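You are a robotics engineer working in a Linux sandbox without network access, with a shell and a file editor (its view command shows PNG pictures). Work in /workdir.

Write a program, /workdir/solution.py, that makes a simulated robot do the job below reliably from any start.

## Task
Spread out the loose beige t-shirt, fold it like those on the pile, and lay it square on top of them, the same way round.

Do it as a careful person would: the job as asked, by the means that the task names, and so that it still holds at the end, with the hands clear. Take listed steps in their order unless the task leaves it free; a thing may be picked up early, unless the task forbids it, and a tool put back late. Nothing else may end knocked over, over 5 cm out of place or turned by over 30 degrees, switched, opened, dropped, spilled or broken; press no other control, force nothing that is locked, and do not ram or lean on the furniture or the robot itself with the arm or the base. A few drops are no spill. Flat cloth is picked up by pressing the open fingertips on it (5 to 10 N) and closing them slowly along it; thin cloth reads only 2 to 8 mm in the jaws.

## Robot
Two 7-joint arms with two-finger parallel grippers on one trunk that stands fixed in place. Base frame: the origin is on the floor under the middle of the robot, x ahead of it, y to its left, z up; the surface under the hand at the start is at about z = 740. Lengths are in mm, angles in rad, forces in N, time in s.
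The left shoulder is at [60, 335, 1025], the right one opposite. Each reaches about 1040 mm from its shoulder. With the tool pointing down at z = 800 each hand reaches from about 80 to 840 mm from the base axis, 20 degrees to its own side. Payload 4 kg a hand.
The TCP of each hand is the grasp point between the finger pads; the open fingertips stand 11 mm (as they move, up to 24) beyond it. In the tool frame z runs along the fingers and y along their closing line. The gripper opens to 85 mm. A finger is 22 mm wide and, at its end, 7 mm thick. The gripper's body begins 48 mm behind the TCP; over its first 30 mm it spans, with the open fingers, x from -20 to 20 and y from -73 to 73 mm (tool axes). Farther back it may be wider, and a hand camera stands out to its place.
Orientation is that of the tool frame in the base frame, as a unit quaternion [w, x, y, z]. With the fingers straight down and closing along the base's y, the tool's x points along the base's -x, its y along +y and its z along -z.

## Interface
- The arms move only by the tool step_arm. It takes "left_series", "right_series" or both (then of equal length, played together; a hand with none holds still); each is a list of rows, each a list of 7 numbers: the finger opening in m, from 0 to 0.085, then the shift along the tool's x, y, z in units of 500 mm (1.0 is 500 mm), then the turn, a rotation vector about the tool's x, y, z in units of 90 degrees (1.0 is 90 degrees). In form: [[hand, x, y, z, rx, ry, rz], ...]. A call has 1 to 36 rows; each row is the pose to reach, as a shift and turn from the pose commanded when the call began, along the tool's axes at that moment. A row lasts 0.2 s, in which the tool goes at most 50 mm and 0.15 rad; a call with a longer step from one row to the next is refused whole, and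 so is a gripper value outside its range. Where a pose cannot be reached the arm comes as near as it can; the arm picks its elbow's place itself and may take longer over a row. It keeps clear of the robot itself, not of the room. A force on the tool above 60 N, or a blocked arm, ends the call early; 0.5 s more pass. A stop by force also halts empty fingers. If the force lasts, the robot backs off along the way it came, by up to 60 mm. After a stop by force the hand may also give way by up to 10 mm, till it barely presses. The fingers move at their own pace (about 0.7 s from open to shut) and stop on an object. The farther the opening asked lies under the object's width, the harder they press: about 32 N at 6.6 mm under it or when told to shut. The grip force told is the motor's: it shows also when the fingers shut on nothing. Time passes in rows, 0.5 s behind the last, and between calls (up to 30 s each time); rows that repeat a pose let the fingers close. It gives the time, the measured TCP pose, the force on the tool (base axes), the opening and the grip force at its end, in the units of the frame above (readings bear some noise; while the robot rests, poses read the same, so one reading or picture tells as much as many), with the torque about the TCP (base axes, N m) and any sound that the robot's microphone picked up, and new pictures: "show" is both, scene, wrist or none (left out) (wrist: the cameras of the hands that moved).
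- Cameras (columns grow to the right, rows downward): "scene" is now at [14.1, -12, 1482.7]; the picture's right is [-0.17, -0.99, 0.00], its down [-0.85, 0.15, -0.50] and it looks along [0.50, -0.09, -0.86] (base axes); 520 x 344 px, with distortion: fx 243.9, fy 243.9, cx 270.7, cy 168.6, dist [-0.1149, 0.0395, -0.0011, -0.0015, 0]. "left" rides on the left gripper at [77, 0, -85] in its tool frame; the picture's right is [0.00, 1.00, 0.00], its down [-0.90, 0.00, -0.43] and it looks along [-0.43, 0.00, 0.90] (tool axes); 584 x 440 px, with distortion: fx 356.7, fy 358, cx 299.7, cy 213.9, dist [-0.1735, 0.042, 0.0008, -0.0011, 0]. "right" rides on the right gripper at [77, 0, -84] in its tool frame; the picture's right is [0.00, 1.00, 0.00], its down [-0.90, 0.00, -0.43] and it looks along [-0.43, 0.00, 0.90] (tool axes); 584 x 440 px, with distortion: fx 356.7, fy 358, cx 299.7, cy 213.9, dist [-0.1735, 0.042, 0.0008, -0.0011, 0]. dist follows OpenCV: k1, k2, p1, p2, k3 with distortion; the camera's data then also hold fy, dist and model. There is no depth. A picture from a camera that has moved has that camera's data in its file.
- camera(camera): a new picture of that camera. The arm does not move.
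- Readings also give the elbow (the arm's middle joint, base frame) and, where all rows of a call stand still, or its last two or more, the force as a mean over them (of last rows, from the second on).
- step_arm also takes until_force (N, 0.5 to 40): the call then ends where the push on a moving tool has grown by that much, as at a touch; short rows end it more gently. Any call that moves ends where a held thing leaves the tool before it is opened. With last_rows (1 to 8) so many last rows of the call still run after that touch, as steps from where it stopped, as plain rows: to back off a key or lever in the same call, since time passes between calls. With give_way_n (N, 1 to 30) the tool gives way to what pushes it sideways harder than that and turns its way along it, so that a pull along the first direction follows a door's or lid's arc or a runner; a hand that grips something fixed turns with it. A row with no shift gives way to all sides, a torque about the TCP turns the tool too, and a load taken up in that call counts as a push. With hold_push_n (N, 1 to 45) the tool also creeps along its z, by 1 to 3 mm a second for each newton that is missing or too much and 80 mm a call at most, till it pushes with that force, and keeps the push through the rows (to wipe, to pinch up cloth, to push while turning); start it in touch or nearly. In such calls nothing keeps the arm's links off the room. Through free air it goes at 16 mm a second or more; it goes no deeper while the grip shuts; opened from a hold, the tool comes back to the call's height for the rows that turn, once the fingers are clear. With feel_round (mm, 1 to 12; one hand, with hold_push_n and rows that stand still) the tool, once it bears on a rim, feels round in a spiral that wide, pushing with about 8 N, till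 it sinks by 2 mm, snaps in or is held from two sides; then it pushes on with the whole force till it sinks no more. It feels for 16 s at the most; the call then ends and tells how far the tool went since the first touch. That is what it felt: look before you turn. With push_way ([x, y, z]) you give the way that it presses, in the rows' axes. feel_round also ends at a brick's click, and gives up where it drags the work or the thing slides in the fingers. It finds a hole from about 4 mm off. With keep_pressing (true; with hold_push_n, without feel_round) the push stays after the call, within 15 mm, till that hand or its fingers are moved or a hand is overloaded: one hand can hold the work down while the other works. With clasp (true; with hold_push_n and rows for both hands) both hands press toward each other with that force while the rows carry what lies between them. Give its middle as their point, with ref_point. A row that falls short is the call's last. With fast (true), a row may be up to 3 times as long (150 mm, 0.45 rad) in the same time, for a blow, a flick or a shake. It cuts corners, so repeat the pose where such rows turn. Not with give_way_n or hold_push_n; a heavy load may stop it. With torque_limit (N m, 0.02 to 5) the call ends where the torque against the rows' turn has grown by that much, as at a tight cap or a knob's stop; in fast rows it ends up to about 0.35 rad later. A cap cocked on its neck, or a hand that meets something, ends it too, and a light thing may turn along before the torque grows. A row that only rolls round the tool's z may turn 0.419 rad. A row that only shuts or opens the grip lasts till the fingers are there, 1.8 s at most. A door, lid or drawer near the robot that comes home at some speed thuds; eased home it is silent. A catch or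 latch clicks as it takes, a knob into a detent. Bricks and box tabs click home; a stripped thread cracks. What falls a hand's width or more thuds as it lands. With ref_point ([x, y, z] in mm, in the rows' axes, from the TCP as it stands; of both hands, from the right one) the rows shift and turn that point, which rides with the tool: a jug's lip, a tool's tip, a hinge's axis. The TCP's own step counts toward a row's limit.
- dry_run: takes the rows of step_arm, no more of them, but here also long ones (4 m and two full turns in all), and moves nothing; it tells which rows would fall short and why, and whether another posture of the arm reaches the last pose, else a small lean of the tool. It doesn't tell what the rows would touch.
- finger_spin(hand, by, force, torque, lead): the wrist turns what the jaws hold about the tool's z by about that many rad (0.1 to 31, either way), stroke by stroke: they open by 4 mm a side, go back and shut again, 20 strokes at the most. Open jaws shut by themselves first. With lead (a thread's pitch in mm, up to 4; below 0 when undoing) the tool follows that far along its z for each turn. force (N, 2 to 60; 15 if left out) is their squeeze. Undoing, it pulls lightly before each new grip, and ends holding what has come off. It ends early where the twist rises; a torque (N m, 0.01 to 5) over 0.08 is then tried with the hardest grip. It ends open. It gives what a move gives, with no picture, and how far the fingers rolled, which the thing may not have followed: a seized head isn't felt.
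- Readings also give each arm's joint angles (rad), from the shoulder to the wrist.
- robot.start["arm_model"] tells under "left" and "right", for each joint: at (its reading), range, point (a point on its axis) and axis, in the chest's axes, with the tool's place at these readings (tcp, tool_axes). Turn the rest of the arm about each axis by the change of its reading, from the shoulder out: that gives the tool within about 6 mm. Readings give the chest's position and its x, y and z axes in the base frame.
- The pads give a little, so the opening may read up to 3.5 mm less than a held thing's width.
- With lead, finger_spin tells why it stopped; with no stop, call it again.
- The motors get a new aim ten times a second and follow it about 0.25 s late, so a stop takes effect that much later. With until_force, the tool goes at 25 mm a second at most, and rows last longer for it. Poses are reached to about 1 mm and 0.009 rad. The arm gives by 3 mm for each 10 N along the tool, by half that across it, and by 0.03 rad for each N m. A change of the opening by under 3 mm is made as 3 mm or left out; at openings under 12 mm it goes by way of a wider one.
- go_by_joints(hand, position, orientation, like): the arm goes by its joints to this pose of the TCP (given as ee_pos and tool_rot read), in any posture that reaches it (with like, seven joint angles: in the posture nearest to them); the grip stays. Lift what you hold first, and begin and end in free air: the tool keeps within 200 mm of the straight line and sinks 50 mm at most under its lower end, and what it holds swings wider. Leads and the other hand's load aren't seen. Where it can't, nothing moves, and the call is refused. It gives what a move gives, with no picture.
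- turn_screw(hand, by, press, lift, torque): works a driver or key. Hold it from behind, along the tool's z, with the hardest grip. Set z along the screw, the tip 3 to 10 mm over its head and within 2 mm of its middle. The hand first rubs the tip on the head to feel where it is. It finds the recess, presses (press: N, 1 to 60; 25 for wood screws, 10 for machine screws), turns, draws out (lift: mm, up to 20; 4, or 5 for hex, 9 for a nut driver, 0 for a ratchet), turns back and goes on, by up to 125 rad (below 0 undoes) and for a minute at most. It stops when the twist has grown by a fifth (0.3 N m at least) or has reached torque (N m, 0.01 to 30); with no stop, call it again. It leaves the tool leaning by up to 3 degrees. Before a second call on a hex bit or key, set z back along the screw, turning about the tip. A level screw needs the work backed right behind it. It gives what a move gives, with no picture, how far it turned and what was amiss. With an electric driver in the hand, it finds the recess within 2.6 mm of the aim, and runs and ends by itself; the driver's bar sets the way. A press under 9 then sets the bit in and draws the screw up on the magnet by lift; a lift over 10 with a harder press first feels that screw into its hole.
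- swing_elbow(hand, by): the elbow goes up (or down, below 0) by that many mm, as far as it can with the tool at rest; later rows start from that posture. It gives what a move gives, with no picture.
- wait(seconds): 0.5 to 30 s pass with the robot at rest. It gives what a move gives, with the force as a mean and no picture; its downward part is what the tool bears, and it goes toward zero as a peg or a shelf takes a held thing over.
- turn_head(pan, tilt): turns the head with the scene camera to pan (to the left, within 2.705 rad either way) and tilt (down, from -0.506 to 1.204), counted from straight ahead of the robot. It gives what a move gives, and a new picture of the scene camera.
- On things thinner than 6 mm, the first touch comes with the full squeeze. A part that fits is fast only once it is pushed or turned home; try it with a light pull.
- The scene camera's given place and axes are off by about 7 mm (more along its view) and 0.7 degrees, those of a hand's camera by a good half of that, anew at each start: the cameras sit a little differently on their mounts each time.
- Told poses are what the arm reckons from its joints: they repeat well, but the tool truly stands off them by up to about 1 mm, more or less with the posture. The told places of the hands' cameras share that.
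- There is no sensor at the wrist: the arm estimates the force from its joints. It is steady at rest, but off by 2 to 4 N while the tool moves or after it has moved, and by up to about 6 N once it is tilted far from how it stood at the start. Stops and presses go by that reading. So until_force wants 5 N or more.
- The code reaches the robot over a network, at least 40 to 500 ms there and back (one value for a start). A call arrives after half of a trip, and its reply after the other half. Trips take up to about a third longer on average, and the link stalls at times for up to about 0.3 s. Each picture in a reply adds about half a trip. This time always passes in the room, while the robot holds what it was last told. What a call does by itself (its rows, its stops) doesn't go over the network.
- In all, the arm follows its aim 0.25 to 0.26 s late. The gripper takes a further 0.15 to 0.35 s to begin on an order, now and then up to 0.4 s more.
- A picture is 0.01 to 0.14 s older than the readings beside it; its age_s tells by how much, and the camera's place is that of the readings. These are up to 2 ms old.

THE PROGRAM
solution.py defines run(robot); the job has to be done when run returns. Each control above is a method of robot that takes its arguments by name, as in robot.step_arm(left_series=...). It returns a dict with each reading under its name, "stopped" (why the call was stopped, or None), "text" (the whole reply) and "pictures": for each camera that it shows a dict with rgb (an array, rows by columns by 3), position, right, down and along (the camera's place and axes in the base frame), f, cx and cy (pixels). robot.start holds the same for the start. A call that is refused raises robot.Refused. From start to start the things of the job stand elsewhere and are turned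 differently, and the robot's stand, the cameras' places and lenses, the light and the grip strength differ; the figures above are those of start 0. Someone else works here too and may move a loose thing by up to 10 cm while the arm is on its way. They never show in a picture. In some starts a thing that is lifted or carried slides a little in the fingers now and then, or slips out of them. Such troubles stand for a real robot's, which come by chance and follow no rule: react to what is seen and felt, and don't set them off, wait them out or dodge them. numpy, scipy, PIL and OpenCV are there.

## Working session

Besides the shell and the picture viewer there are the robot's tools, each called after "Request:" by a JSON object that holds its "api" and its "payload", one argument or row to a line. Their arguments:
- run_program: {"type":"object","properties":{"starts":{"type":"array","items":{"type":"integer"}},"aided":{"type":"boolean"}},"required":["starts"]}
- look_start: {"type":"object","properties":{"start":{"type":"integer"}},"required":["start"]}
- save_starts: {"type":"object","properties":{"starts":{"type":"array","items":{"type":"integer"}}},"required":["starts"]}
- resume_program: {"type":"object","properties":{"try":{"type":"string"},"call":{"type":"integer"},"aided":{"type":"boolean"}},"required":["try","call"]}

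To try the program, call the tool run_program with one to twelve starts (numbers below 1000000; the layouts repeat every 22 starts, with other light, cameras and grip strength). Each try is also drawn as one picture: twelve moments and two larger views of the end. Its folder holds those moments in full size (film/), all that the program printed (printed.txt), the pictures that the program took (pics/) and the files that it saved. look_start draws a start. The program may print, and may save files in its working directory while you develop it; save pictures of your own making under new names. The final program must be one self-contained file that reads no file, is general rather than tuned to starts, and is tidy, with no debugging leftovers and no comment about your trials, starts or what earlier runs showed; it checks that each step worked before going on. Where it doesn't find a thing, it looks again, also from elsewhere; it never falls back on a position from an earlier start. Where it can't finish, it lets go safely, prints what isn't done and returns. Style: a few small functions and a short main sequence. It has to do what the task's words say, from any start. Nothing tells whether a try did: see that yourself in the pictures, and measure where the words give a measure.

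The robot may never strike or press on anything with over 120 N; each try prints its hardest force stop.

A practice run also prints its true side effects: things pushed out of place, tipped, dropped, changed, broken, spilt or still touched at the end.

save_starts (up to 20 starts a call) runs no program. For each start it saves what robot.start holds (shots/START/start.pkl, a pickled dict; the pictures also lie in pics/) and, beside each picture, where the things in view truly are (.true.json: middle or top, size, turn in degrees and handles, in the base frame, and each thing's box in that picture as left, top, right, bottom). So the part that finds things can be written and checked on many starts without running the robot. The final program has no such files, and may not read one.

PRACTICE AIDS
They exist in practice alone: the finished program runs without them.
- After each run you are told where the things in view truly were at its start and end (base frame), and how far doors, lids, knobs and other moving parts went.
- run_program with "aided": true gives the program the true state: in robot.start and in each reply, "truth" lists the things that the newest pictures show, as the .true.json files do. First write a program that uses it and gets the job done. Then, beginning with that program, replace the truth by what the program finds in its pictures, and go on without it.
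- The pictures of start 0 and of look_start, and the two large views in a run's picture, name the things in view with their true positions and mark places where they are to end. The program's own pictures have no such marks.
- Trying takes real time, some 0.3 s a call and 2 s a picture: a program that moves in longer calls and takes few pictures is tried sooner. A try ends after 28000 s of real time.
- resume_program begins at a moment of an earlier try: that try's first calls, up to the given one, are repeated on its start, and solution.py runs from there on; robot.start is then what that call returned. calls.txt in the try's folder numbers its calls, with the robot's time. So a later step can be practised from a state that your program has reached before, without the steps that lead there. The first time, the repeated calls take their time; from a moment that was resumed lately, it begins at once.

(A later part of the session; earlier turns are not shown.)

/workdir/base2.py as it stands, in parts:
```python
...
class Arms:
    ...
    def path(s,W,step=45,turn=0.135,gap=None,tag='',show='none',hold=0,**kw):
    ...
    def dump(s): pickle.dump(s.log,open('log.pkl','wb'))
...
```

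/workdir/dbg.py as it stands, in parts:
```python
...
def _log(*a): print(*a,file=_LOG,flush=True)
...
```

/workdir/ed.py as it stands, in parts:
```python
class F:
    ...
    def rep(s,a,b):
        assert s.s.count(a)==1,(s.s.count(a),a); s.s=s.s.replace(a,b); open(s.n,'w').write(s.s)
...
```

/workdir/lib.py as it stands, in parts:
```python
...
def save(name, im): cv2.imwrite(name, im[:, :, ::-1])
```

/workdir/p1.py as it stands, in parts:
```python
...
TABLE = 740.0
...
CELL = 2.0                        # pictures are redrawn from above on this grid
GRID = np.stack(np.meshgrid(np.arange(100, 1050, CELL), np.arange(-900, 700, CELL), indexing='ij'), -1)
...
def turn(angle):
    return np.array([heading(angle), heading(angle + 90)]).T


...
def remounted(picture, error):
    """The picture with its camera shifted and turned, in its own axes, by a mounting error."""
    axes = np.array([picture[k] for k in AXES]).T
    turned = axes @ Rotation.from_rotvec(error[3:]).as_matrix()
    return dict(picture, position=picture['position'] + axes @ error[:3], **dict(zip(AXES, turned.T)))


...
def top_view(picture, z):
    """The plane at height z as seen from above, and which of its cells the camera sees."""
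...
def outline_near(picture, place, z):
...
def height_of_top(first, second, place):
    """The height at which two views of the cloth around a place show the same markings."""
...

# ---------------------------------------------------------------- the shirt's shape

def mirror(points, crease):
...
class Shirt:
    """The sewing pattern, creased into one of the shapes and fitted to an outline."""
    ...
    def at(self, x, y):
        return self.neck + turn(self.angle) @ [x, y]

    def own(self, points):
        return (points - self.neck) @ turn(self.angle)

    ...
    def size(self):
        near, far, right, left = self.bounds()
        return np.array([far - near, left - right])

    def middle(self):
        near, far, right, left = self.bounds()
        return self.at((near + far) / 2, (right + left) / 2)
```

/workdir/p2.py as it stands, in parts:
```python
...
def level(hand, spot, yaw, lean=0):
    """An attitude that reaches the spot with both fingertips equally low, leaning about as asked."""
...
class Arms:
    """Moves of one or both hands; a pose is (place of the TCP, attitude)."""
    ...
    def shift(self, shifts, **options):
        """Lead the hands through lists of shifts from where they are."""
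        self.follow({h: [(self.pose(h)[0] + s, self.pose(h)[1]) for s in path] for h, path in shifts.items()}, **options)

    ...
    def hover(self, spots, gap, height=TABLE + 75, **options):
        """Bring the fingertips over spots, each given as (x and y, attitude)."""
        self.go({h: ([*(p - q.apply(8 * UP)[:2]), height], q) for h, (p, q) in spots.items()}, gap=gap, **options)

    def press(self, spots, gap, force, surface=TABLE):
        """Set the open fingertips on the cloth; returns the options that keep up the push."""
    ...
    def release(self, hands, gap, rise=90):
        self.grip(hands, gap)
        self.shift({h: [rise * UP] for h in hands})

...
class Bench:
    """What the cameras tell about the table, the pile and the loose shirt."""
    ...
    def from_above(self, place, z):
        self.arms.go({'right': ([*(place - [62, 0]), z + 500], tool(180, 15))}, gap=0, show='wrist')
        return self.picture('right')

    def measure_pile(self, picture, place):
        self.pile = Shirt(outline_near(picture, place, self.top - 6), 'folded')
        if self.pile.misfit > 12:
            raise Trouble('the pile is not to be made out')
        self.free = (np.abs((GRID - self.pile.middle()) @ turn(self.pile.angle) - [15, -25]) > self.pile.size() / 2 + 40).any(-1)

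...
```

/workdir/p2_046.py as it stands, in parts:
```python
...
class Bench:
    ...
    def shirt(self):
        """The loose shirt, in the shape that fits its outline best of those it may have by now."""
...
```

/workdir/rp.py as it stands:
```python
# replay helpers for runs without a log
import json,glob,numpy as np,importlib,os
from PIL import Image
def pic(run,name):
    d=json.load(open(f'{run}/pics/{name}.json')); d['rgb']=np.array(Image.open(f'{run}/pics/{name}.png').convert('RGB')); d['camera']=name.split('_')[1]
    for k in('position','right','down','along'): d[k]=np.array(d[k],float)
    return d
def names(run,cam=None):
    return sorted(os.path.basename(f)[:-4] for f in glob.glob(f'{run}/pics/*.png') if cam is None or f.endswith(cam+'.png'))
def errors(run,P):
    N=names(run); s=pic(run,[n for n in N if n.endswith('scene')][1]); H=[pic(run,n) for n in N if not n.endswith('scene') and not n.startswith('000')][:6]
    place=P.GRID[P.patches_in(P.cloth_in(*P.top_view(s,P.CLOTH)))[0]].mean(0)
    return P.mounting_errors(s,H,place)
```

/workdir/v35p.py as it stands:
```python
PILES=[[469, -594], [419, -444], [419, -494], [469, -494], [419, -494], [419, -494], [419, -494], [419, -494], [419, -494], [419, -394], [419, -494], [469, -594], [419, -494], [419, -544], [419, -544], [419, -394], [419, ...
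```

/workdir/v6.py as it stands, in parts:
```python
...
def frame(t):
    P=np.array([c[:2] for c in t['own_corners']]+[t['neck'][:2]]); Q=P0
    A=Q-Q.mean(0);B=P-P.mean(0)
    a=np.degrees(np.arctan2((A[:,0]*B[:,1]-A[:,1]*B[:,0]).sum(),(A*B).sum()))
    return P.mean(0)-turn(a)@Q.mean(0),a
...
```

View /workdir/pics/s.png

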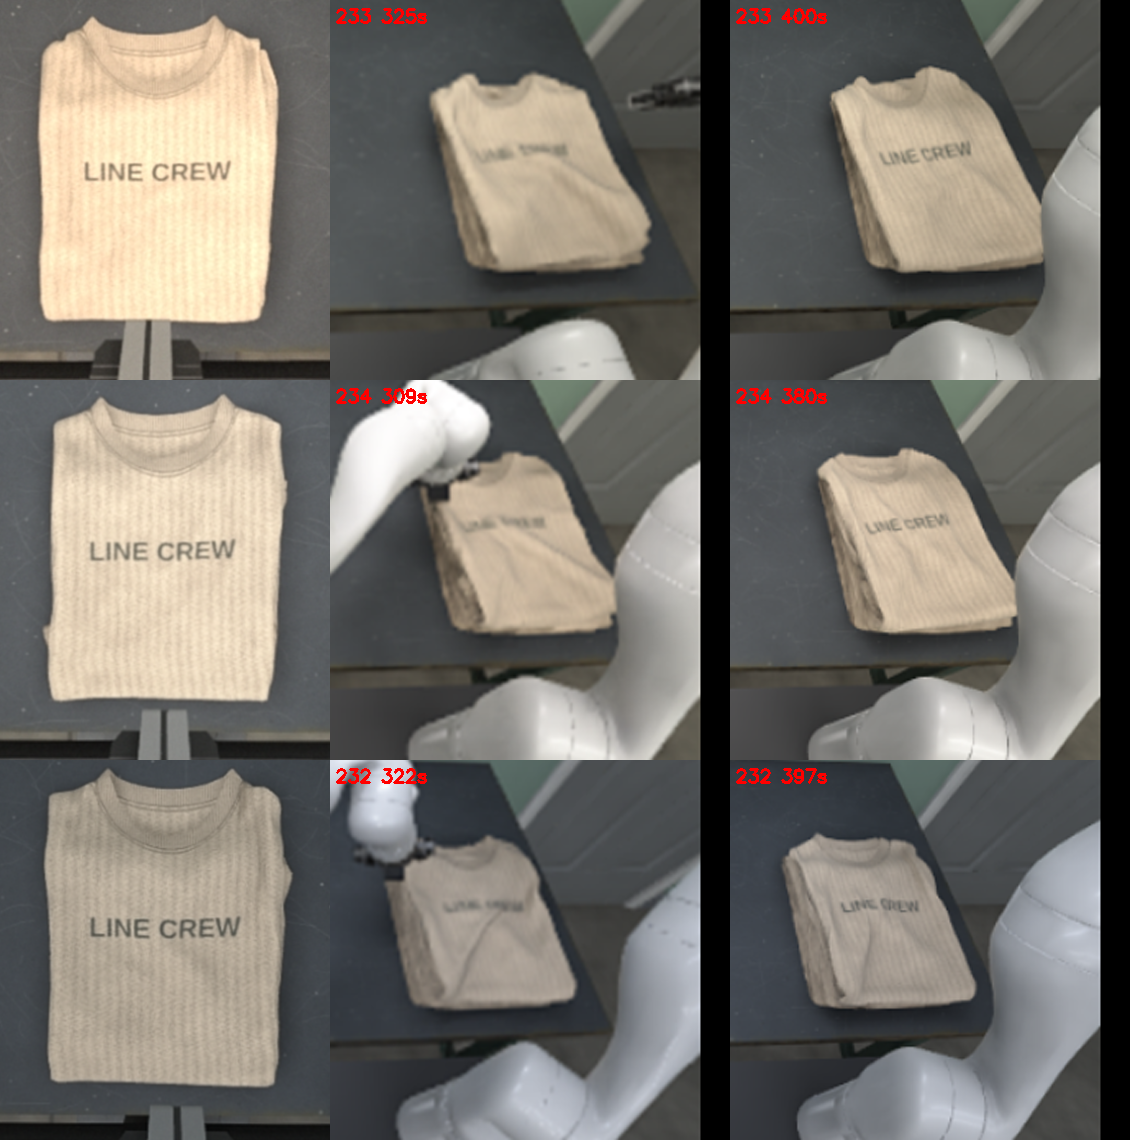

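```bash
cd /workdir && cat > mk44.py <<'EOF'
# pairs of pictures: folded on the table, and on the pile
import pickle,glob,numpy as np,rp,p1 as P,re
from v35p import PILES
D=[]
for r in sorted(glob.glob('runs/043_start*')+glob.glob('runs/046_start*')):
    k=int(r.split('start')[-1]); L=pickle.load(open(r+'/log.pkl','rb')); E=[l['errors'] for l in L if 'errors' in l][-1]
    get=lambda l:P.remounted(dict(l['pictures']['right'],camera='right',**{q:np.array(l['pictures']['right'][q],float) for q in ('position',)+P.AXES}),E['right'])
    T=[l for l in L if l['tag']=='lay_on_pile.from_above']; w=[x for x in open(r+'/log.txt') if x.startswith('SEE')][0].split(); top=float(w[w.index('top')+1])
    for l in L:
        if l['tag'] in('end','check_pile.from_above'):
            tr=lambda l:[t for t in l['truth'] if 'own_corners' in t][0]
            D.append(dict(k=k,run=r[5:8],tag=l['tag'][:3],pile=get(T[-2]),table=get(T[-1]),now=get(l),top=top,t0=tr(T[-1]),t1=tr(l)))
import re
out=dict((int(a),eval(b)) for a,b in [(231,'633,-594'),(232,'592,-512'),(233,'573,-513'),(234,'593,-520'),(235,'584,-383'),(236,'583,-511'),(237,'585,-468'),(238,'634,-594'),(239,'578,-484'),(240,'587,-531'),(241,'587,-502')])
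for k,n in out.items():
    r=f'runs/047_start{k}'; N=rp.names(r,'right'); E=rp.errors(r,P); get=lambda n:P.remounted(rp.pic(r,n),E['right'])
    D.append(dict(k=k,run='047',tag='che',pile=get(N[-3]),table=get(N[-2]),now=get(N[-1]),top=776.,t0=None,t1={'neck':n}))
for d in D:
    d['c']=np.array(PILES[d['k']%22],float); d['pileS']=P.Shirt(P.outline_near(d['pile'],d['c'],d['top']-6),'folded')
    d['shirt']=P.Shirt(P.outline_near(d['table'],d['table']['position'][:2],P.TABLE+12),'folded')
pickle.dump(D,open('pairs.pkl','wb')); print(len(D),[d['top'] for d in D])
EOF
time python mk44.py
cat > v44.py <<'EOF'
import pickle,cv2,numpy as np,p1 as P
from lib import save
D=pickle.load(open('pairs.pkl','rb'))
def marks(p,z):
    g=np.log(P.top_view(p,z)[0].mean(-1)+10); return (cv2.GaussianBlur(g,(0,0),.7)-cv2.GaussianBlur(g,(0,0),3)).clip(-.05,.05)
def find(a,b,at,near,half):
    i,j=np.int_((at-P.GRID[0,0])/2+.5); u,v=np.int_((near-P.GRID[0,0])/2+.5); h,w=half; R=30
    m=cv2.matchTemplate(b[u-h-R:u+h+R+1,v-w-R:v+w+R+1],a[i-h:i+h+1,j-w:j+w+1],cv2.TM_CCOEFF_NORMED)
    q=np.array(np.unravel_index(m.argmax(),m.shape)); return P.GRID[u,v]+2*(q-R)+at-P.GRID[i,j],m.max()
ims=[];A=[]
for d in D:
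    a,b=marks(d['table'],P.TABLE+18),marks(d['now'],d['top']+24); s,p=d['shirt'],d['pileS']; o=[]
    for x,y,half in((-50,0,(18,42)),(-45,50,(18,18)),(-45,-50,(18,18)),(-150,0,(20,45)),(-290,0,(25,45))):
        q,sc=find(a,b,s.at(x,y),p.at(x,y),half); o+=[*(p.own(q)-[x,y]),100*sc]
    n=np.array(d['t1']['neck'][:2]); off=s.own(np.array(d['t0']['neck'][:2])) if d['t0'] else np.zeros(2)
    tr=p.own(n)-off; A.append([*(np.array(o[:2])-tr),d['t0'] is not None])
    print(d['run'],d['k'],d['tag'],'true %4.0f %4.0f'%tuple(tr),' | '.join(['%4.0f %4.0f (%2.0f)']*5)%tuple(o),'neck on table',off.round())
    if len(ims)<12 and d['run']!='043' and d['k']%3==2:
        f=lambda m,c:np.dstack([np.uint8(128+2500*m)]*3)[int((c[0]-100)/2)-110:int((c[0]-100)/2)+110,int((c[1]+900)/2)-90:int((c[1]+900)/2)+90][::-1,::-1]
        ims.append(np.hstack([f(a,s.middle()),f(b,p.middle())]))
A=np.array(A); A=A[A[:,2]>0]; print(np.median(A,0),A.std(0))
while len(ims)%4: ims.append(ims[0]*0)
save('pics/s.png',np.vstack([np.hstack(ims[i:i+4]) for i in range(0,len(ims),4)]))
EOF
python v44.py
```

```text
57 [764.0, 764.0, 764.0, 764.0, 768.0, 768.0, 768.0, 768.0, 768.0, 768.0, 768.0, 768.0, 768.0, 768.0, 764.0, 764.0, 764.0, 764.0, 764.0, 764.0, 764.0, 764.0, 764.0, 764.0, 764.0, 764.0, 768.0, 768.0, 768.0, 768.0, 768.0, 768.0, 768.0, 768.0, 768.0, 768.0, 768.0, 768.0, 768.0, 768.0, 768.0, 768.0, 764.0, 764.0, 768.0, 768.0, 776.0, 776.0, 776.0, 776.0, 776.0, 776.0, 776.0, 776.0, 776.0, 776.0, 776.0]
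043 198 end true    1   -3   10  -17 (43) |   10  -17 (61) |    6   -5 (77) |   10  -19 (70) |    2   -6 (78) neck on table [ 1. -1.]
043 198 che true   -1   -6    0   -7 (39) |   -2  -11 (51) |    0   -7 (68) |   -8  -11 (83) |    0    6 (83) neck on table [ 1. -1.]
043 199 end true  -10   -9   24    6 (37) |   -7  -44 (42) |   -3    4 (44) |   14   -7 (62) |    6  -15 (82) neck on table [ 3. -1.]
043 199 che true   -9  -11  -52   -9 (42) |   -1  -10 (59) |  -13    4 (44) |   -4   -7 (82) |    8  -17 (81) neck on table [ 3. -1.]
043 204 end true   -0   12   31   24 (30) |   11   24 (43) |   27   23 (39) |   17   12 (47) |    6   10 (78) neck on table [-0. -1.]
043 204 che true   -2   14    1   26 (54) |   -5   16 (55) |   -1   26 (67) |    3    7 (31) |    6   22 (72) neck on table [-0. -1.]
043 205 end true  -14    6   23    8 (42) |    1   -6 (45) |   24    5 (52) |   17    3 (80) |    9   -3 (80) neck on table [ 1. -3.]
043 205 che true   -8    8   -8  -10 (35) |   -9  -10 (52) |   -6   16 (42) |   -1   -1 (75) |    5   -3 (87) neck on table [ 1. -3.]
043 206 end true    5   -3    8   -7 (68) |    9   -6 (70) |    7   -8 (73) |   10  -10 (76) |    6   -3 (81) neck on table [-0. -1.]
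043 206 che true   -2   -1    0   -3 (61) |    1   -4 (57) |   -1   -3 (73) |   -4   -8 (76) |    4  -19 (81) neck on table [-0. -1.]
043 207 end true    2    8  -36   24 (33) |   -2    1 (41) |   -5   37 (41) |   14   23 (75) |   11   15 (74) neck on table [1. 1.]
043 207 che true    0    8  -51   14 (32) |   -8   -3 (40) |  -53   40 (45) |   -3   15 (76) |    7   15 (77) neck on table [1. 1.]
043 208 end true    1    3    6    5 (46) |   12    7 (55) |    3    7 (56) |    8  -10 (57) |   10   -1 (68) neck on table [2. 0.]
043 208 che true   -9    6   -5   13 (31) |   -6    1 (37) |   -9   13 (51) |  -10   -1 (56) |    6    1 (81) neck on table [2. 0.]
043 209 end true    2   -8    7  -11 (42) |   -1    1 (36) |    6  -11 (73) |   13  -17 (81) |    5  -12 (90) neck on table [0. 3.]
043 209 che true   -4   -9   -1  -11 (44) |  -27  -39 (41) |   -2  -11 (78) |   -5  -17 (86) |    3   12 (90) neck on table [0. 3.]
043 210 end true   -0   -3    4   -4 (37) |    5   -4 (79) |  -47   17 (38) |   12   -7 (70) |   12  -10 (76) neck on table [ 4. -0.]
043 210 che true   -6   -1   -4    0 (42) |   -5    2 (67) |  -21   22 (39) |   -6   -5 (44) |    8    6 (76) neck on table [ 4. -0.]
043 211 end true    9   20   11   35 (33) |   13   32 (46) |   -6   61 (31) |   17   30 (46) |    9   -2 (81) neck on table [-1.  2.]
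043 211 che true    5   21    7   29 (39) |    4   27 (60) |    5   29 (55) |    3   20 (34) |    5   14 (78) neck on table [-1.  2.]
043 212 end true    7   -7   10   -3 (62) |   11   -2 (82) |   10   -2 (54) |   15  -10 (83) |    6   22 (80) neck on table [ 1. -2.]
043 212 che true    3   -4    2   -2 (56) |   -1   -2 (62) |    4   -2 (75) |   -3  -10 (68) |    5  -12 (85) neck on table [ 1. -2.]
043 213 end true   -0    3   -1  -19 (39) |   -3  -31 (51) |   -3    5 (62) |   11   -6 (67) |    7    7 (83) neck on table [0. 3.]
043 213 che true   -1    6   -5    1 (36) |   -1    3 (63) |  -11   11 (58) |   -5   -0 (82) |    7  -11 (82) neck on table [0. 3.]
046 214 end true  -17   -4    8   17 (23) |  -20   -5 (33) |  -52   27 (44) |    2   -1 (64) |    9   33 (57) neck on table [ 1. -1.]
046 214 che true   -0    0    2   11 (48) |    2    2 (63) |    4    2 (67) |    2   -3 (51) |    5   33 (57) neck on table [ 1. -1.]
046 215 end true   -3  -14   -1  -14 (61) |   -2  -14 (73) |    3  -14 (66) |    3  -17 (78) |   11  -38 (71) neck on table [5. 0.]
046 215 che true    0  -17    3  -14 (62) |    2  -16 (78) |    5  -14 (66) |    1  -15 (68) |    9  -26 (75) neck on table [5. 0.]
046 216 end true   -2   -8   -4   -6 (74) |   -2   -6 (67) |   -4   -6 (85) |    2  -10 (54) |    2   -0 (86) neck on table [-3.  0.]
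046 216 che true    7   -8    6   -6 (58) |    4   -8 (76) |    6   -4 (79) |   -0   -6 (70) |   -2   -2 (90) neck on table [-3.  0.]
046 217 end true  -14   -1  -13   -1 (26) |  -14  -11 (35) |  -16   23 (43) |    7   -7 (71) |   11    2 (78) neck on table [-0. -1.]
046 217 che true    1   -2    5    5 (49) |    2   -5 (62) |    7   -3 (72) |    7   -9 (42) |    5  -11 (71) neck on table [-0. -1.]
046 218 end true  -24   -6    3    0 (47) |    4   -2 (52) |   -1   10 (51) |    9   -6 (66) |    9  -13 (80) neck on table [3. 1.]
046 218 che true    1   -5    3   -8 (47) |    4   -8 (82) |    3    8 (58) |   13   -8 (39) |    7  -13 (76) neck on table [3. 1.]
046 219 end true   -1   11   -2   18 (68) |   -1   18 (69) |   -1   18 (74) |   -0   10 (58) |    9  -22 (47) neck on table [-0.  1.]
046 219 che true    7   15    4   24 (35) |   -1   14 (55) |    9   16 (63) |    4    8 (29) |    8   14 (45) neck on table [-0.  1.]
046 220 end true  -11   -1   -1   -8 (46) |   -6  -20 (46) |   -1   -8 (58) |    1   -7 (58) |    2   -4 (91) neck on table [ 1. -1.]
046 220 che true    0   -1    3   -2 (49) |    2   -2 (63) |    5   -2 (71) |    5   -5 (41) |   -0   -6 (88) neck on table [ 1. -1.]
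046 221 end true  -24    2  -14  -13 (31) |  -18  -13 (57) |    1   13 (44) |    6    2 (69) |    8    0 (77) neck on table [-2.  1.]
046 221 che true  -12   -4   -0   -8 (30) |   -1   -7 (49) |   -2   25 (38) |    8    8 (43) |    4    2 (82) neck on table [-2.  1.]
046 222 end true  -11   -7   -3   -5 (32) |  -37  -45 (44) |   -2   -7 (39) |    1   -9 (82) |    7  -11 (77) neck on table [4. 1.]
046 222 che true    1   -9    3   -9 (39) |    3    1 (39) |    4   -9 (75) |    1  -13 (48) |    7  -13 (66) neck on table [4. 1.]
046 223 end true   -2  -13    1  -12 (44) |  -19  -22 (44) |    1  -14 (60) |    3  -26 (59) |    5  -14 (80) neck on table [ 2. -1.]
046 223 che true    4  -17    7  -20 (53) |    7  -20 (55) |    7  -20 (81) |    3  -20 (74) |    7   -2 (80) neck on table [ 2. -1.]
046 229 end true   -6    4   24    2 (35) |   -2    6 (48) |   -6   26 (52) |    2   14 (73) |    8    6 (81) neck on table [-0.  6.]
046 229 che true   -0    0    2    2 (48) |    2    2 (78) |   -2   20 (62) |    2    4 (33) |    8    4 (73) neck on table [-0.  6.]
047 231 che true    6   -3    4   -3 (71) |    3   -5 (81) |    3   -3 (84) |   -0   -5 (60) |    2   -4 (92) neck on table [0. 0.]
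047 232 che true   13  -20   13  -24 (63) |   12  -26 (72) |   13  -22 (74) |   11  -22 (44) |   15  -19 (74) neck on table [0. 0.]
047 233 che true   -4   29  -40   37 (30) |    9   38 (45) |   23   46 (45) |   14   33 (27) |   12   11 (78) neck on table [0. 0.]
047 234 che true   14   23   13   22 (48) |   15   22 (77) |    8   40 (66) |   17   19 (31) |   13    3 (73) neck on table [0. 0.]
047 235 che true    8    4   10    5 (69) |   10    3 (74) |    6    7 (70) |   10    3 (61) |   18   11 (69) neck on table [0. 0.]
047 236 che true    5  -21    5  -15 (47) |    5  -17 (79) |   -1   -1 (72) |    3  -13 (51) |    7   14 (84) neck on table [0. 0.]
047 237 che true    5   23    7   16 (63) |    8   16 (66) |    7   20 (67) |    7   14 (52) |   11   33 (66) neck on table [0. 0.]
047 238 che true    5   -5    3    2 (60) |    6    2 (65) |    2   -0 (71) |   -1   10 (46) |   13   18 (78) neck on table [0. 0.]
047 239 che true    5   10    2   17 (37) |    1   15 (61) |   29   11 (48) |   -0   12 (63) |    8    9 (76) neck on table [0. 0.]
047 240 che true   10    7    7    9 (79) |    8    9 (75) |    7    9 (87) |    7   12 (45) |    7    8 (78) neck on table [0. 0.]
047 241 che true    8  -13    7  -10 (42) |    6  -12 (79) |    5   -6 (69) |    5  -12 (53) |    7  -15 (74) neck on table [0. 0.]
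[2.9768918  1.46326398 1.        ] [16.11500708  8.45077844  0.        ]
real	0m21.761s
user	0m20.787s
sys	0m1.793s
```

View /workdir/pics/s.png

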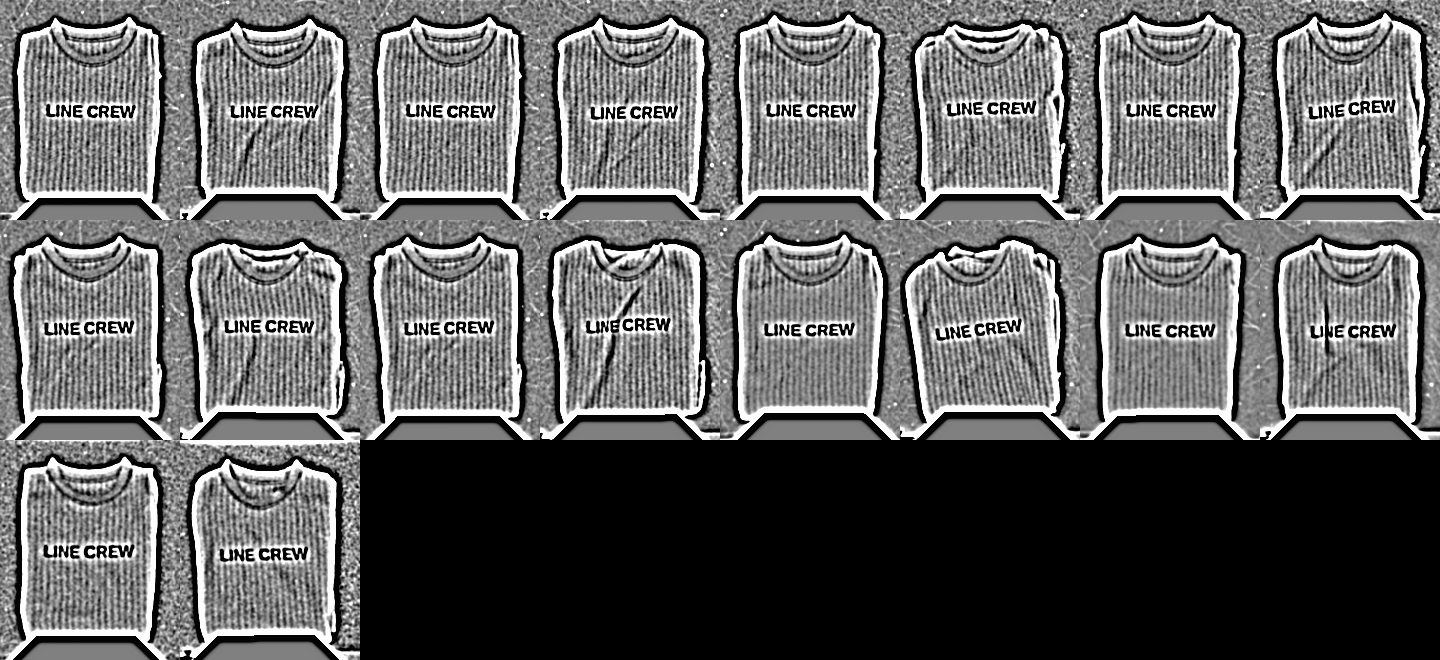

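```bash
cd /workdir && grep -n "for end, side" p2_046.py; cat > v45.py <<'EOF'
import pickle,cv2,numpy as np,p1 as P,sys
from p1 import *
D=pickle.load(open('pairs.pkl','rb'))
def markings(picture, z, shirt, margin):
    """The print and seams on the chest of a shirt, or of one that would lie there, row by row from the waist up."""
    own = np.stack(np.meshgrid(np.arange(-210 - margin, -39 + margin, CELL), np.arange(-96 - margin, 97 + margin, CELL), indexing='ij'), -1)
    cells = ((shirt.neck + own @ turn(shirt.angle).T - GRID[0, 0]) / CELL).astype(np.float32)
    light = np.log(top_view(picture, z)[0].mean(-1) + 10)
    return cv2.remap(np.clip(cv2.GaussianBlur(light, (0, 0), 1.2) - cv2.GaussianBlur(light, (0, 0), 5), -.1, .1), cells[..., 1], cells[..., 0], cv2.INTER_LINEAR)
def pose(a,b):
    best=[]
    for ang in np.arange(-14,14.1,1):
        M=cv2.getRotationMatrix2D(((a.shape[1]-1)/2,(a.shape[0]-1)/2),ang,1)
        m=cv2.matchTemplate(b,cv2.warpAffine(a,M,a.shape[::-1]),cv2.TM_CCOEFF_NORMED); q=np.array(np.unravel_index(m.argmax(),m.shape))
        best.append((m.max(),ang,*(2*q-60)))
    return max(best)
A=[]
for d in D:
    s,p=d['shirt'],d['pileS']; sc,ang,dx,dy=pose(markings(d['table'],TABLE+18,s,0),markings(d['now'],797,p,60))
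    n=np.array(d['t1']['neck'][:2]); off=s.own(np.array(d['t0']['neck'][:2])) if d['t0'] else np.zeros(2)
    tr=p.own(n)-off; e=np.array([dx,dy])+turn(ang)@[125,0]-[125,0]; A.append(e-tr)
    print(d['run'],d['k'],d['tag'],'true %4.0f %4.0f'%tuple(tr),'est %4.0f %4.0f'%tuple(e),'chest %4.0f %4.0f turn %3.0f score %.2f'%(dx,dy,ang,sc),'pile err',(p.middle()-d['c']).round(),round(p.angle,1),p.size().round())
print(np.median(A,0),np.std(A,0))
EOF
python v45.py
```

```text
444:    for end, side in ((-1, -1), (-1, 1), (1, 1), (1, -1)):
043 198 end true    1   -3 est   10  -18 chest   10  -18 turn   0 score 0.82 pile err [2. 4.] 0.3 [363. 282.]
043 198 che true   -1   -6 est   -8  -12 chest   -8  -10 turn  -1 score 0.87 pile err [2. 4.] 0.3 [363. 282.]
043 199 end true  -10   -9 est   14  -10 chest   14   -8 turn  -1 score 0.73 pile err [2. 2.] 0.5 [362. 282.]
043 199 che true   -9  -11 est   -4   -8 chest   -4   -8 turn   0 score 0.82 pile err [2. 2.] 0.5 [362. 282.]
043 204 end true   -0   12 est   14   20 chest   14   16 turn   2 score 0.71 pile err [3. 1.] 0.9 [362. 282.]
043 204 che true   -2   14 est   -2   21 chest   -2   12 turn   4 score 0.88 pile err [3. 1.] 0.9 [362. 282.]
043 205 end true  -14    6 est   16    6 chest   16    4 turn   1 score 0.79 pile err [2. 2.] 0.7 [360. 280.]
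043 205 che true   -8    8 est   -2    4 chest   -2    0 turn   2 score 0.80 pile err [2. 2.] 0.7 [360. 280.]
043 206 end true    5   -3 est   10  -12 chest   10  -10 turn  -1 score 0.84 pile err [3. 3.] 0.3 [360. 281.]
043 206 che true   -2   -1 est   -4   -6 chest   -4   -8 turn   1 score 0.80 pile err [3. 3.] 0.3 [360. 281.]
043 207 end true    2    8 est   14   20 chest   14   22 turn  -1 score 0.67 pile err [1. 1.] 0.8 [361. 282.]
043 207 che true    0    8 est   -2   18 chest   -2   16 turn   1 score 0.81 pile err [1. 1.] 0.8 [361. 282.]
043 208 end true    1    3 est    8   -4 chest    8   -8 turn   2 score 0.83 pile err [1. 2.] 0.7 [359. 280.]
043 208 che true   -9    6 est  -10    4 chest  -10    0 turn   2 score 0.82 pile err [1. 2.] 0.7 [359. 280.]
043 209 end true    2   -8 est   12  -20 chest   12  -18 turn  -1 score 0.83 pile err [3. 2.] 0.4 [363. 282.]
043 209 che true   -4   -9 est   -6  -14 chest   -6  -16 turn   1 score 0.90 pile err [3. 2.] 0.4 [363. 282.]
043 210 end true   -0   -3 est   10   -2 chest   10   -6 turn   2 score 0.82 pile err [2. 2.] 0.3 [362. 281.]
043 210 che true   -6   -1 est   -6    2 chest   -6   -2 turn   2 score 0.86 pile err [2. 2.] 0.3 [362. 281.]
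043 211 end true    9   20 est   16   34 chest   16   32 turn   1 score 0.61 pile err [3. 1.] 0.7 [362. 282.]
043 211 che true    5   21 est   -0   31 chest    0   22 turn   4 score 0.78 pile err [3. 1.] 0.7 [362. 282.]
043 212 end true    7   -7 est   14   -4 chest   14   -8 turn   2 score 0.79 pile err [4. 4.] 0.6 [361. 281.]
043 212 che true    3   -4 est   -4   -1 chest   -4   -8 turn   3 score 0.82 pile err [4. 4.] 0.6 [361. 281.]
043 213 end true   -0    3 est   10   -8 chest   10   -6 turn  -1 score 0.71 pile err [1. 3.] 0.5 [361. 282.]
043 213 che true   -1    6 est   -4   -2 chest   -4    0 turn  -1 score 0.86 pile err [1. 3.] 0.5 [361. 282.]
046 214 end true  -17   -4 est    2    0 chest    2    0 turn   0 score 0.72 pile err [3. 2.] 0.8 [363. 282.]
046 214 che true   -0    0 est   -0    2 chest    0   -2 turn   2 score 0.81 pile err [3. 2.] 0.8 [363. 282.]
046 215 end true   -3  -14 est    2  -14 chest    2  -16 turn   1 score 0.86 pile err [1. 4.] 0.5 [358. 279.]
046 215 che true    0  -17 est    2  -14 chest    2  -16 turn   1 score 0.81 pile err [1. 4.] 0.5 [358. 279.]
046 216 end true   -2   -8 est   -0  -14 chest    0  -10 turn  -2 score 0.69 pile err [2. 2.] 0.6 [361. 281.]
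046 216 che true    7   -8 est   -0   -8 chest    0   -6 turn  -1 score 0.78 pile err [2. 2.] 0.6 [361. 281.]
046 217 end true  -14   -1 est    6   -4 chest    6   -6 turn   1 score 0.69 pile err [3. 2.] 0.6 [360. 281.]
046 217 che true    1   -2 est    2    1 chest    2   -8 turn   4 score 0.71 pile err [3. 2.] 0.6 [360. 281.]
046 218 end true  -24   -6 est    8   -2 chest    8   -6 turn   2 score 0.76 pile err [1. 1.] 0.4 [361. 281.]
046 218 che true    1   -5 est    8    5 chest    8   -6 turn   5 score 0.74 pile err [1. 1.] 0.4 [361. 281.]
046 219 end true   -1   11 est   -0   16 chest    0   12 turn   2 score 0.79 pile err [5. 1.] 0.6 [357. 281.]
046 219 che true    7   15 est   -0   19 chest    0   10 turn   4 score 0.71 pile err [5. 1.] 0.6 [357. 281.]
046 220 end true  -11   -1 est   -0  -10 chest    0   -8 turn  -1 score 0.77 pile err [2. 3.] 0.6 [360. 280.]
046 220 che true    0   -1 est    2    0 chest    2   -4 turn   2 score 0.82 pile err [2. 3.] 0.6 [360. 280.]
046 221 end true  -24    2 est    4    2 chest    4    2 turn   0 score 0.73 pile err [ 5. -0.] 0.8 [361. 282.]
046 221 che true  -12   -4 est    8   10 chest    8    6 turn   2 score 0.53 pile err [ 5. -0.] 0.8 [361. 282.]
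046 222 end true  -11   -7 est   -0   -6 chest    0   -8 turn   1 score 0.85 pile err [-2.  1.] 0.3 [358. 278.]
046 222 che true    1   -9 est   -2   -5 chest   -2  -12 turn   3 score 0.79 pile err [-2.  1.] 0.3 [358. 278.]
046 223 end true   -2  -13 est    4  -20 chest    4  -24 turn   2 score 0.69 pile err [2. 1.] 0.6 [363. 282.]
046 223 che true    4  -17 est    4  -20 chest    4  -20 turn   0 score 0.82 pile err [2. 1.] 0.6 [363. 282.]
046 229 end true   -6    4 est    2   16 chest    2   14 turn   1 score 0.85 pile err [ 3. -0.] 0.9 [362. 281.]
046 229 che true   -0    0 est    4   17 chest    4    8 turn   4 score 0.64 pile err [ 3. -0.] 0.9 [362. 281.]
047 231 che true    6   -3 est    0   -4 chest    0   -4 turn   0 score 0.77 pile err [-0.  1.] 0.7 [358. 278.]
047 232 che true   13  -20 est   10  -24 chest   10  -26 turn   1 score 0.71 pile err [ 2. -1.] 0.5 [358. 278.]
047 233 che true   -4   29 est   10   43 chest   10   34 turn   4 score 0.75 pile err [2. 2.] 0.6 [354. 275.]
047 234 che true   14   23 est   16   24 chest   16   20 turn   2 score 0.70 pile err [4. 0.] 0.5 [356. 277.]
047 235 che true    8    4 est   10    4 chest   10    4 turn   0 score 0.85 pile err [1. 3.] 0.6 [355. 276.]
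047 236 che true    5  -21 est    4  -16 chest    4  -14 turn  -1 score 0.67 pile err [2. 1.] 0.6 [355. 277.]
047 237 che true    5   23 est    8   16 chest    8   14 turn   1 score 0.76 pile err [ 3. -1.] 0.7 [358. 278.]
047 238 che true    5   -5 est   -0   -1 chest    0    8 turn  -4 score 0.87 pile err [3. 3.] 0.6 [356. 276.]
047 239 che true    5   10 est   -0   16 chest    0   14 turn   1 score 0.81 pile err [-3. -1.] 0.5 [356. 277.]
047 240 che true   10    7 est    8    6 chest    8   10 turn  -2 score 0.73 pile err [1. 1.] 0.9 [355. 276.]
047 241 che true    8  -13 est    4  -12 chest    4  -12 turn   0 score 0.82 pile err [2. 2.] 0.8 [358. 277.]
[2.45519025 1.44144914] [9.43209363 7.02288399]
```

```bash
cd /workdir && cat ed.py; python - <<'EOF'
from ed import F
f=F('p1.py')
f.rep('''# ---------------------------------------------------------------- the shirt's shape
''','''def chest_markings(picture, z, shirt, margin=0):
    """The print and seams on the chest of a shirt, or of what lies in its place, in the shirt's own frame."""
    own = np.stack(np.meshgrid(np.arange(-210 - margin, -39 + margin, CELL),
                               np.arange(-96 - margin, 97 + margin, CELL), indexing='ij'), -1)
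    cells = ((shirt.neck + own @ turn(shirt.angle).T - GRID[0, 0]) / CELL).astype(np.float32)
    light = np.log(top_view(picture, z)[0].mean(-1) + 10)
    marks = np.clip(cv2.GaussianBlur(light, (0, 0), 1.2) - cv2.GaussianBlur(light, (0, 0), 5), -0.1, 0.1)
    return cv2.remap(marks, cells[..., 1], cells[..., 0], cv2.INTER_LINEAR)


def offset_of(marks, field):
    """How far from the middle of a larger field the markings show; zero where they don't."""
    size = marks.shape[::-1]
    turned = (cv2.warpAffine(marks, cv2.getRotationMatrix2D((size[0] // 2, size[1] // 2), a, 1), size) for a in range(-12, 13))
    match = np.max([cv2.matchTemplate(field, t, cv2.TM_CCOEFF_NORMED) for t in turned], 0)
    return CELL * (np.unravel_index(match.argmax(), match.shape) - np.array(match.shape) // 2) * (match.max() > 0.45)


# ---------------------------------------------------------------- the shirt's shape
''')
try: f.save()
except AttributeError: pass
EOF
grep -n "def offset_of" p1.py
cat > x6.py <<'EOF'

# ---- experiment: squaring on the pile
import sys,glob
sys.path.insert(0,'/workdir')
import rp
from v35p import PILES
def restore(robot,arms):
    class Q: pass
    for k_,v_ in globals().items(): setattr(Q,k_,v_) if k_ in('GRID','CLOTH') else setattr(Q,k_,staticmethod(v_)) if k_ in('patches_in','cloth_in','top_view','mounting_errors') else None
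    bench=Bench(robot,arms); t=robot.start['t']; best=[]
    for r in open('/workdir/cur.txt').read().split():
        w=[x.split() for x in open(r+'/calls.txt')]; best.append((min(abs(float(x[1])-t) for x in w[115:135] if x[3]=='go_by_joints'),r))
    r=min(best)[1]; _log('RUN',r,t,sorted(best)[:2]); k=int(r.split('start')[-1])
    bench.errors=E=rp.errors(r,Q); N=rp.names(r,'right'); S=rp.names(r,'scene'); get=lambda n:remounted(rp.pic(r,n),E[n.split('_')[1]]); c=np.array(PILES[k%22],float)
    bench.top=height_of_top(get(S[3]),get(N[4]),c); bench.measure_pile(get(N[5]),c); T=get(N[6])
    shirt=Shirt(outline_near(T,T['position'][:2],TABLE+12),'folded'); bench.chest=chest_markings(T,TABLE+18,shirt); _log('top',bench.top,bench.pile.middle())
    return bench,k
def look(arms,bench,k,tag):
    P=bench.from_above(bench.pile.middle(), bench.top + 20); _PICS[-1].update(tag='end',k=k,name=tag)
    e=offset_of(bench.chest,chest_markings(P,bench.top+30,bench.pile,60))
    b=[t for t in arms.state['truth'] if 'own_corners' in t][0]; c=np.array(PILES[k%22],float)
    C=np.array(b['corners']); n=C[np.argsort(C[:,0])[:2]]; n=n[np.argsort(-n[:,1])]; f=C[np.argsort(C[:,0])[2:]]; f=f[np.argsort(-f[:,1])]
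    _log('RES',k,tag,'chest',e,'near l/r %3.0f %3.0f neck %3.0f y %3.0f len %3.0f h %2.0f'%(*(c[0]-186-n[:,0]),b['neck'][0]-c[0]-165,b['neck'][1]-c[1],b['neck'][0]+21-n[:,0].mean(),b['top_z']-779),'ny',(n[:,1]-c[1]).round(),'f',(f[:,:2]-c).round().tolist(),'hem',(np.array(b['own_corners'])[:2,:2]-c).round().tolist())
    return e
def tug(arms,bench,at,by,force=6,gap=44):
    pile=bench.pile; p=pile.middle()+turn(pile.angle)@at; spots={'right':(p,level('right',p,180+pile.angle))}
    arms.hover(spots,gap,bench.top+110); push=arms.press(spots,gap,force,bench.top+18)
    arms.shift({'right':[[*(turn(pile.angle)@by),0]]},step=6,**push)
    arms.release(['right'],gap+5,70)
EOF
cat > x6m.py <<'EOF'
def _main(robot):
    arms=Arms(robot); bench,k=restore(robot,arms); L=bench.pile.size()[0]/2-56
    e=look(arms,bench,k,'laid')
    tug(arms,bench,[70,-np.sign(e[1])*50],[0,-e[1]]); e=look(arms,bench,k,'side')
    for s in(1,-1): tug(arms,bench,[-L,85*s],[-24,3*s])
    look(arms,bench,k,'near')
    for s in(-1,1): tug(arms,bench,[L,85*s],[24,-3*s]); look(arms,bench,k,f'far{s}')
EOF
echo /workdir/runs/047_start233 /workdir/runs/047_start237 /workdir/runs/047_start232 /workdir/runs/047_start234 > cur.txt
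cat p1.py p2.py dbg.py x6.py x6m.py > solution.py
for k in 233 237 232 234; do sed -n 121,126p runs/047_start$k/calls.txt | paste - - - - - -; done
cd /tmp/m && python - <<'EOF'
import sys; sys.path.insert(0,'/workdir')
import solution as S
class R: start={'t':340.2,'left_finger_gap':30,'right_finger_gap':30}
b,k=S.restore(R,S.Arms(R)); print(k,b.top,b.pile.middle(),b.chest.shape)
import rp; r='/workdir/runs/047_start233'; P=S.remounted(rp.pic(r,rp.names(r,'right')[-1]),b.errors['right']); print(S.offset_of(b.chest,S.chest_markings(P,b.top+30,b.pile,60)))
EOF
```

```text
class F:
    def __init__(s,n): s.n=n; s.s=open(n).read()
    def rep(s,a,b):
        assert s.s.count(a)==1,(s.s.count(a),a); s.s=s.s.replace(a,b); open(s.n,'w').write(s.s)
    def between(s,a,b,new): i=s.s.index(a); s.rep(s.s[i:s.s.index(b,i)],new)
189:def offset_of(marks, field):
121 320.1 s step_arm	122 325.4 s step_arm	123 333.4 s go_by_joints	124 335.9 s step_arm	125 340.2 s go_by_joints	126 343.4 s step_arm
121 309.9 s step_arm	122 314.6 s step_arm	123 316.8 s go_by_joints	124 319.7 s step_arm	125 324.7 s go_by_joints	126 327.2 s step_arm
121 318.8 s step_arm	122 322.1 s step_arm	123 327.4 s go_by_joints	124 332.5 s step_arm	125 336.9 s go_by_joints	126 340.2 s step_arm
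121 302.6 s step_arm	122 305.0 s step_arm	123 309.2 s go_by_joints	124 314.4 s step_arm	125 322.1 s go_by_joints	126 324.6 s step_arm
233 764.0 [ 421.3 -541.8] (86, 97)
[ 6. 34.]
```

Request:
{"api": "resume_program", "payload": {
  "try": "047_start233",
  "call": 125,
  "aided": true
}}

```text
start 233: the program ran to its end; ended at 428 s after 35 calls; force stops 0; side effects: none; picture: runs/048_start233/film.png
truly, at the start (base frame, mm): beige t-shirt middle [508.0, -30.0, 745.0], its own corners (two of the hem, then the upper outer ends) [[510.0, 305.0, 748.0], [758.0, -125.0, 742.0], [480.0, -194.0, 752.0], [556.0, 295.0, 741.0]], the middle of its top edge [699.0, -63.0, 742.0], 54% lying open; folded beige t-shirt middle [419.0, -544.0, 769.0], turned -89.0 degrees; folded beige t-shirt middle [436.0, -539.0, 749.0], turned -91.0 degrees
truly, at the end (base frame, mm): beige t-shirt middle [412.0, -543.0, 792.0], its own corners (two of the hem, then the upper outer ends) [[528.0, -467.0, 786.0], [526.0, -567.0, 786.0], [491.0, -480.0, 793.0], [469.0, -594.0, 792.0]], the middle of its top edge [575.0, -538.0, 781.0], 28% lying open; blue laundry tote middle [695.0, 500.0, 782.0], turned 0.0 degrees
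```

```bash
cd /workdir; grep -h "RUN\|RES\|CRASH\|Error" runs/048*/log.txt; python v35.py 5 48
```

```text
RUN /workdir/runs/047_start233 350.9 [(10.699999999999989, '/workdir/runs/047_start233'), (14.0, '/workdir/runs/047_start232')]
RES 233 laid chest [14. 14.] near l/r  -5 -25 neck -21 y   7 len 336 h 50 ny [ 114. -136.] f [[148.0, 148.0], [158.0, -118.0]] hem [[108.0, 78.0], [104.0, -23.0]]
RES 233 side chest [12.  8.] near l/r  -6 -25 neck -19 y   4 len 338 h 50 ny [ 114. -137.] f [[148.0, 145.0], [160.0, -122.0]] hem [[109.0, 76.0], [107.0, -25.0]]
RES 233 near chest [-2.  8.] near l/r   2 -21 neck -19 y   4 len 344 h 41 ny [ 113. -140.] f [[139.0, 151.0], [160.0, -118.0]] hem [[106.0, 78.0], [105.0, -24.0]]
RES 233 far-1 chest [ 8. 10.] near l/r   1 -31 neck -12 y   7 len 345 h 38 ny [ 112. -148.] f [[140.0, 151.0], [173.0, -121.0]] hem [[107.0, 78.0], [106.0, -23.0]]
RES 233 far1 chest [16. 10.] near l/r  -3 -31 neck  -9 y   6 len 346 h 40 ny [ 112. -147.] f [[148.0, 145.0], [173.0, -123.0]] hem [[109.0, 77.0], [107.0, -23.0]]
```

View /workdir/pics/s.png

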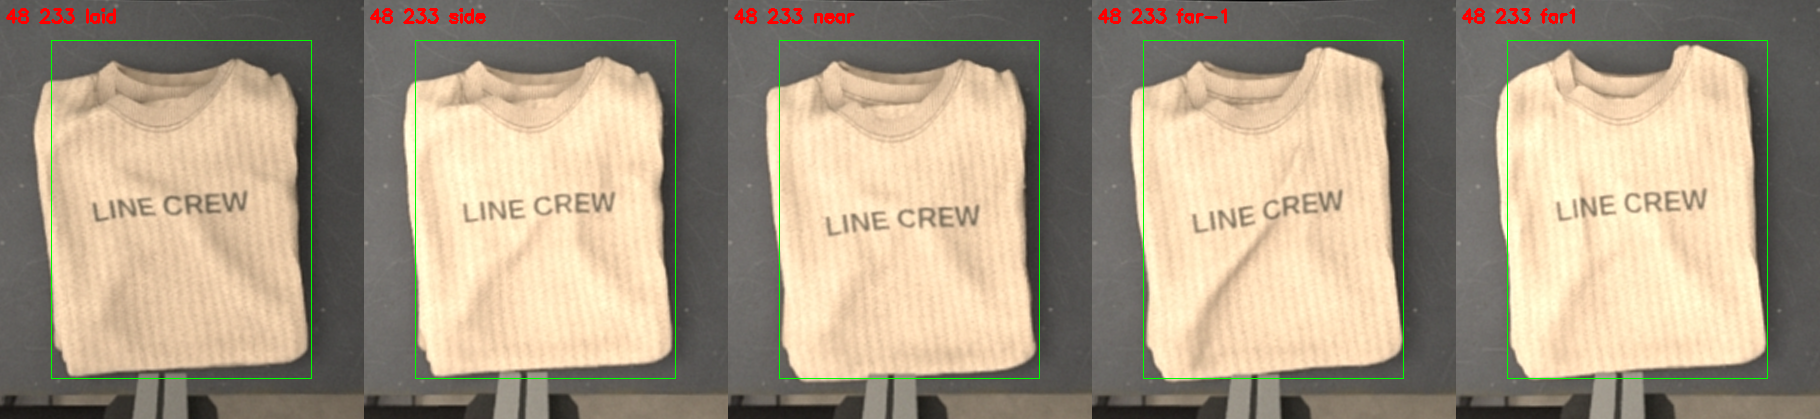

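```bash
cd /workdir && cat > x6m.py <<'EOF'
def _main(robot):
    arms=Arms(robot); bench,k=restore(robot,arms); L=bench.pile.size()[0]/2-56
    for s in(1,-1): tug(arms,bench,[-L,85*s],[-24,3*s])
    for s in(-1,1): tug(arms,bench,[L,85*s],[24,-3*s])
    e=look(arms,bench,k,'old')
    for i in range(2):
        tug(arms,bench,[70,-50],[0,-25]); e=look(arms,bench,k,'side25')
    tug(arms,bench,[70,50],[0,25],force=9); e=look(arms,bench,k,'back25f9')
EOF
echo /workdir/runs/047_start233 > cur.txt; cat p1.py p2.py dbg.py x6.py x6m.py > solution.py; grep -n "tug" runs/048*/log.txt | cut -c1-40,110-220 | head -40
```

```text
5:[2] tug.hover t=358.6 real=3 l:[560, 45] F[0, 1, 2] g43.7 J[-0.5, 0.1, -0.1, 0.6] 
6:[3] tug.press.hover t=360.7 real=10 l:91, 813] F[0, 1, 2] g43.7 J[-0.5, 0.1, -0.1, 0.6] 
7:[4] tug.press.grip t=362.8 real=22 l:[2, 810] F[0, 3, 7] g43.9 J[-0.5, 0.1, -0.1, 0.6] 
8:[5] tug.shift t=364.1 real=17 l:[560, 9] F[2, 6, 9] g45.3 J[-0.5, 0.1, -0.1, 0.6] 
9:[6] tug.release.grip t=366.5 real=25 l600, 811] F[0, 4, 1] g49.2 J[-0.5, 0.1, -0.1, 0.6] 
10:[7] tug.release.shift t=368.4 real=12 -605, 873] F[1, 1, 0] g49.7 J[-0.5, 0.1, -0.0, 0.6] 
13:[9] tug.hover t=373.9 real=3 l:[560, 74] F[1, 1, 3] g43.9 J[-0.5, 0.0, -0.0, 0.5] 
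14:[10] tug.press.hover t=376.0 real=14  -459, 814] F[2, 0, 6] g44.4 J[-0.5, -0.0, 0.0, 0.5] 
15:[11] tug.press.grip t=378.1 real=22 l-458, 811] F[2, 3, 11] g45.5 J[-0.5, -0.0, 0.0, 0.5] 
16:[12] tug.shift t=379.8 real=23 l:[560 810] F[5, 3, 8] g45.5 J[-0.6, -0.0, 0.0, 0.5] 
17:[13] tug.release.grip t=382.4 real=24, -457, 812] F[1, 2, 0] g49.2 J[-0.6, -0.0, 0.0, 0.6] 
18:[14] tug.release.shift t=383.5 real=8 -455, 877] F[0, 0, 1] g49.2 J[-0.5, -0.0, 0.0, 0.5] 
19:[15] tug.hover t=385.1 real=2 l:[560,873] F[0, 1, 1] g44.4 J[-0.8, 0.1, -0.0, 0.9] 
20:[16] tug.press.hover t=387.0 real=9 l-628, 814] F[1, -1, 3] g44.4 J[-0.9, 0.0, -0.1, 1.0] 
21:[17] tug.press.grip t=389.1 real=17 l -629, 812] F[1, 0, 8] g44.9 J[-0.9, 0.0, -0.1, 1.0] 
22:[18] tug.shift t=390.8 real=16 l:[560 808] F[3, 2, 4] g44.9 J[-0.9, 0.0, -0.1, 1.0] 
23:[19] tug.release.grip t=392.7 real=16, -631, 809] F[1, 4, 1] g49.2 J[-0.9, 0.0, -0.1, 1.0] 
24:[20] tug.release.shift t=393.8 real=8, -631, 877] F[1, 1, 2] g49.2 J[-0.9, 0.1, -0.0, 1.0] 
27:[22] tug.hover t=400.3 real=2 l:[560,75] F[0, 0, 0] g44.4 J[-0.6, -0.0, 0.0, 0.5] 
28:[23] tug.press.hover t=403.2 real=15 -625, 813] F[0, 1, 4] g44.9 J[-0.6, -0.0, 0.0, 0.5] 
29:[24] tug.press.grip t=405.2 real=18 l625, 807] F[-1, 1, 9] g44.9 J[-0.6, -0.0, 0.0, 0.5] 
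30:[25] tug.shift t=406.9 real=16 l:[560804] F[-4, 1, 6] g44.9 J[-0.5, -0.0, 0.0, 0.5] 
31:[26] tug.release.grip t=408.9 real=17 -623, 805] F[-1, 2, 2] g48.3 J[-0.5, -0.0, 0.0, 0.5] 
32:[27] tug.release.shift t=410.0 real=9, -621, 870] F[0, 2, 0] g48.8 J[-0.5, -0.0, 0.0, 0.5] 
35:[29] tug.hover t=415.9 real=2 l:[560, 874] F[0, -1, 2] g44.4 J[-0.3, -0.1, 0.1, 0.2] 
36:[30] tug.press.hover t=418.0 real=8 l -455, 814] F[1, 0, 1] g44.4 J[-0.3, -0.1, 0.1, 0.2] 
37:[31] tug.press.grip t=420.1 real=16 l -455, 805] F[-1, 0, 5] g44.4 J[-0.3, -0.1, 0.1, 0.2] 
38:[32] tug.shift t=421.8 real=14 l:[560, 804] F[-3, 2, 6] g44.9 J[-0.3, -0.1, 0.1, 0.2] 
39:[33] tug.release.grip t=424.0 real=176, -458, 805] F[1, 1, 0] g49.2 J[-0.3, -0.1, 0.1, 0.2] 
40:[34] tug.release.shift t=425.1 real=99, -458, 872] F[1, 1, 0] g49.7 J[-0.3, -0.1, 0.1, 0.2] 
```

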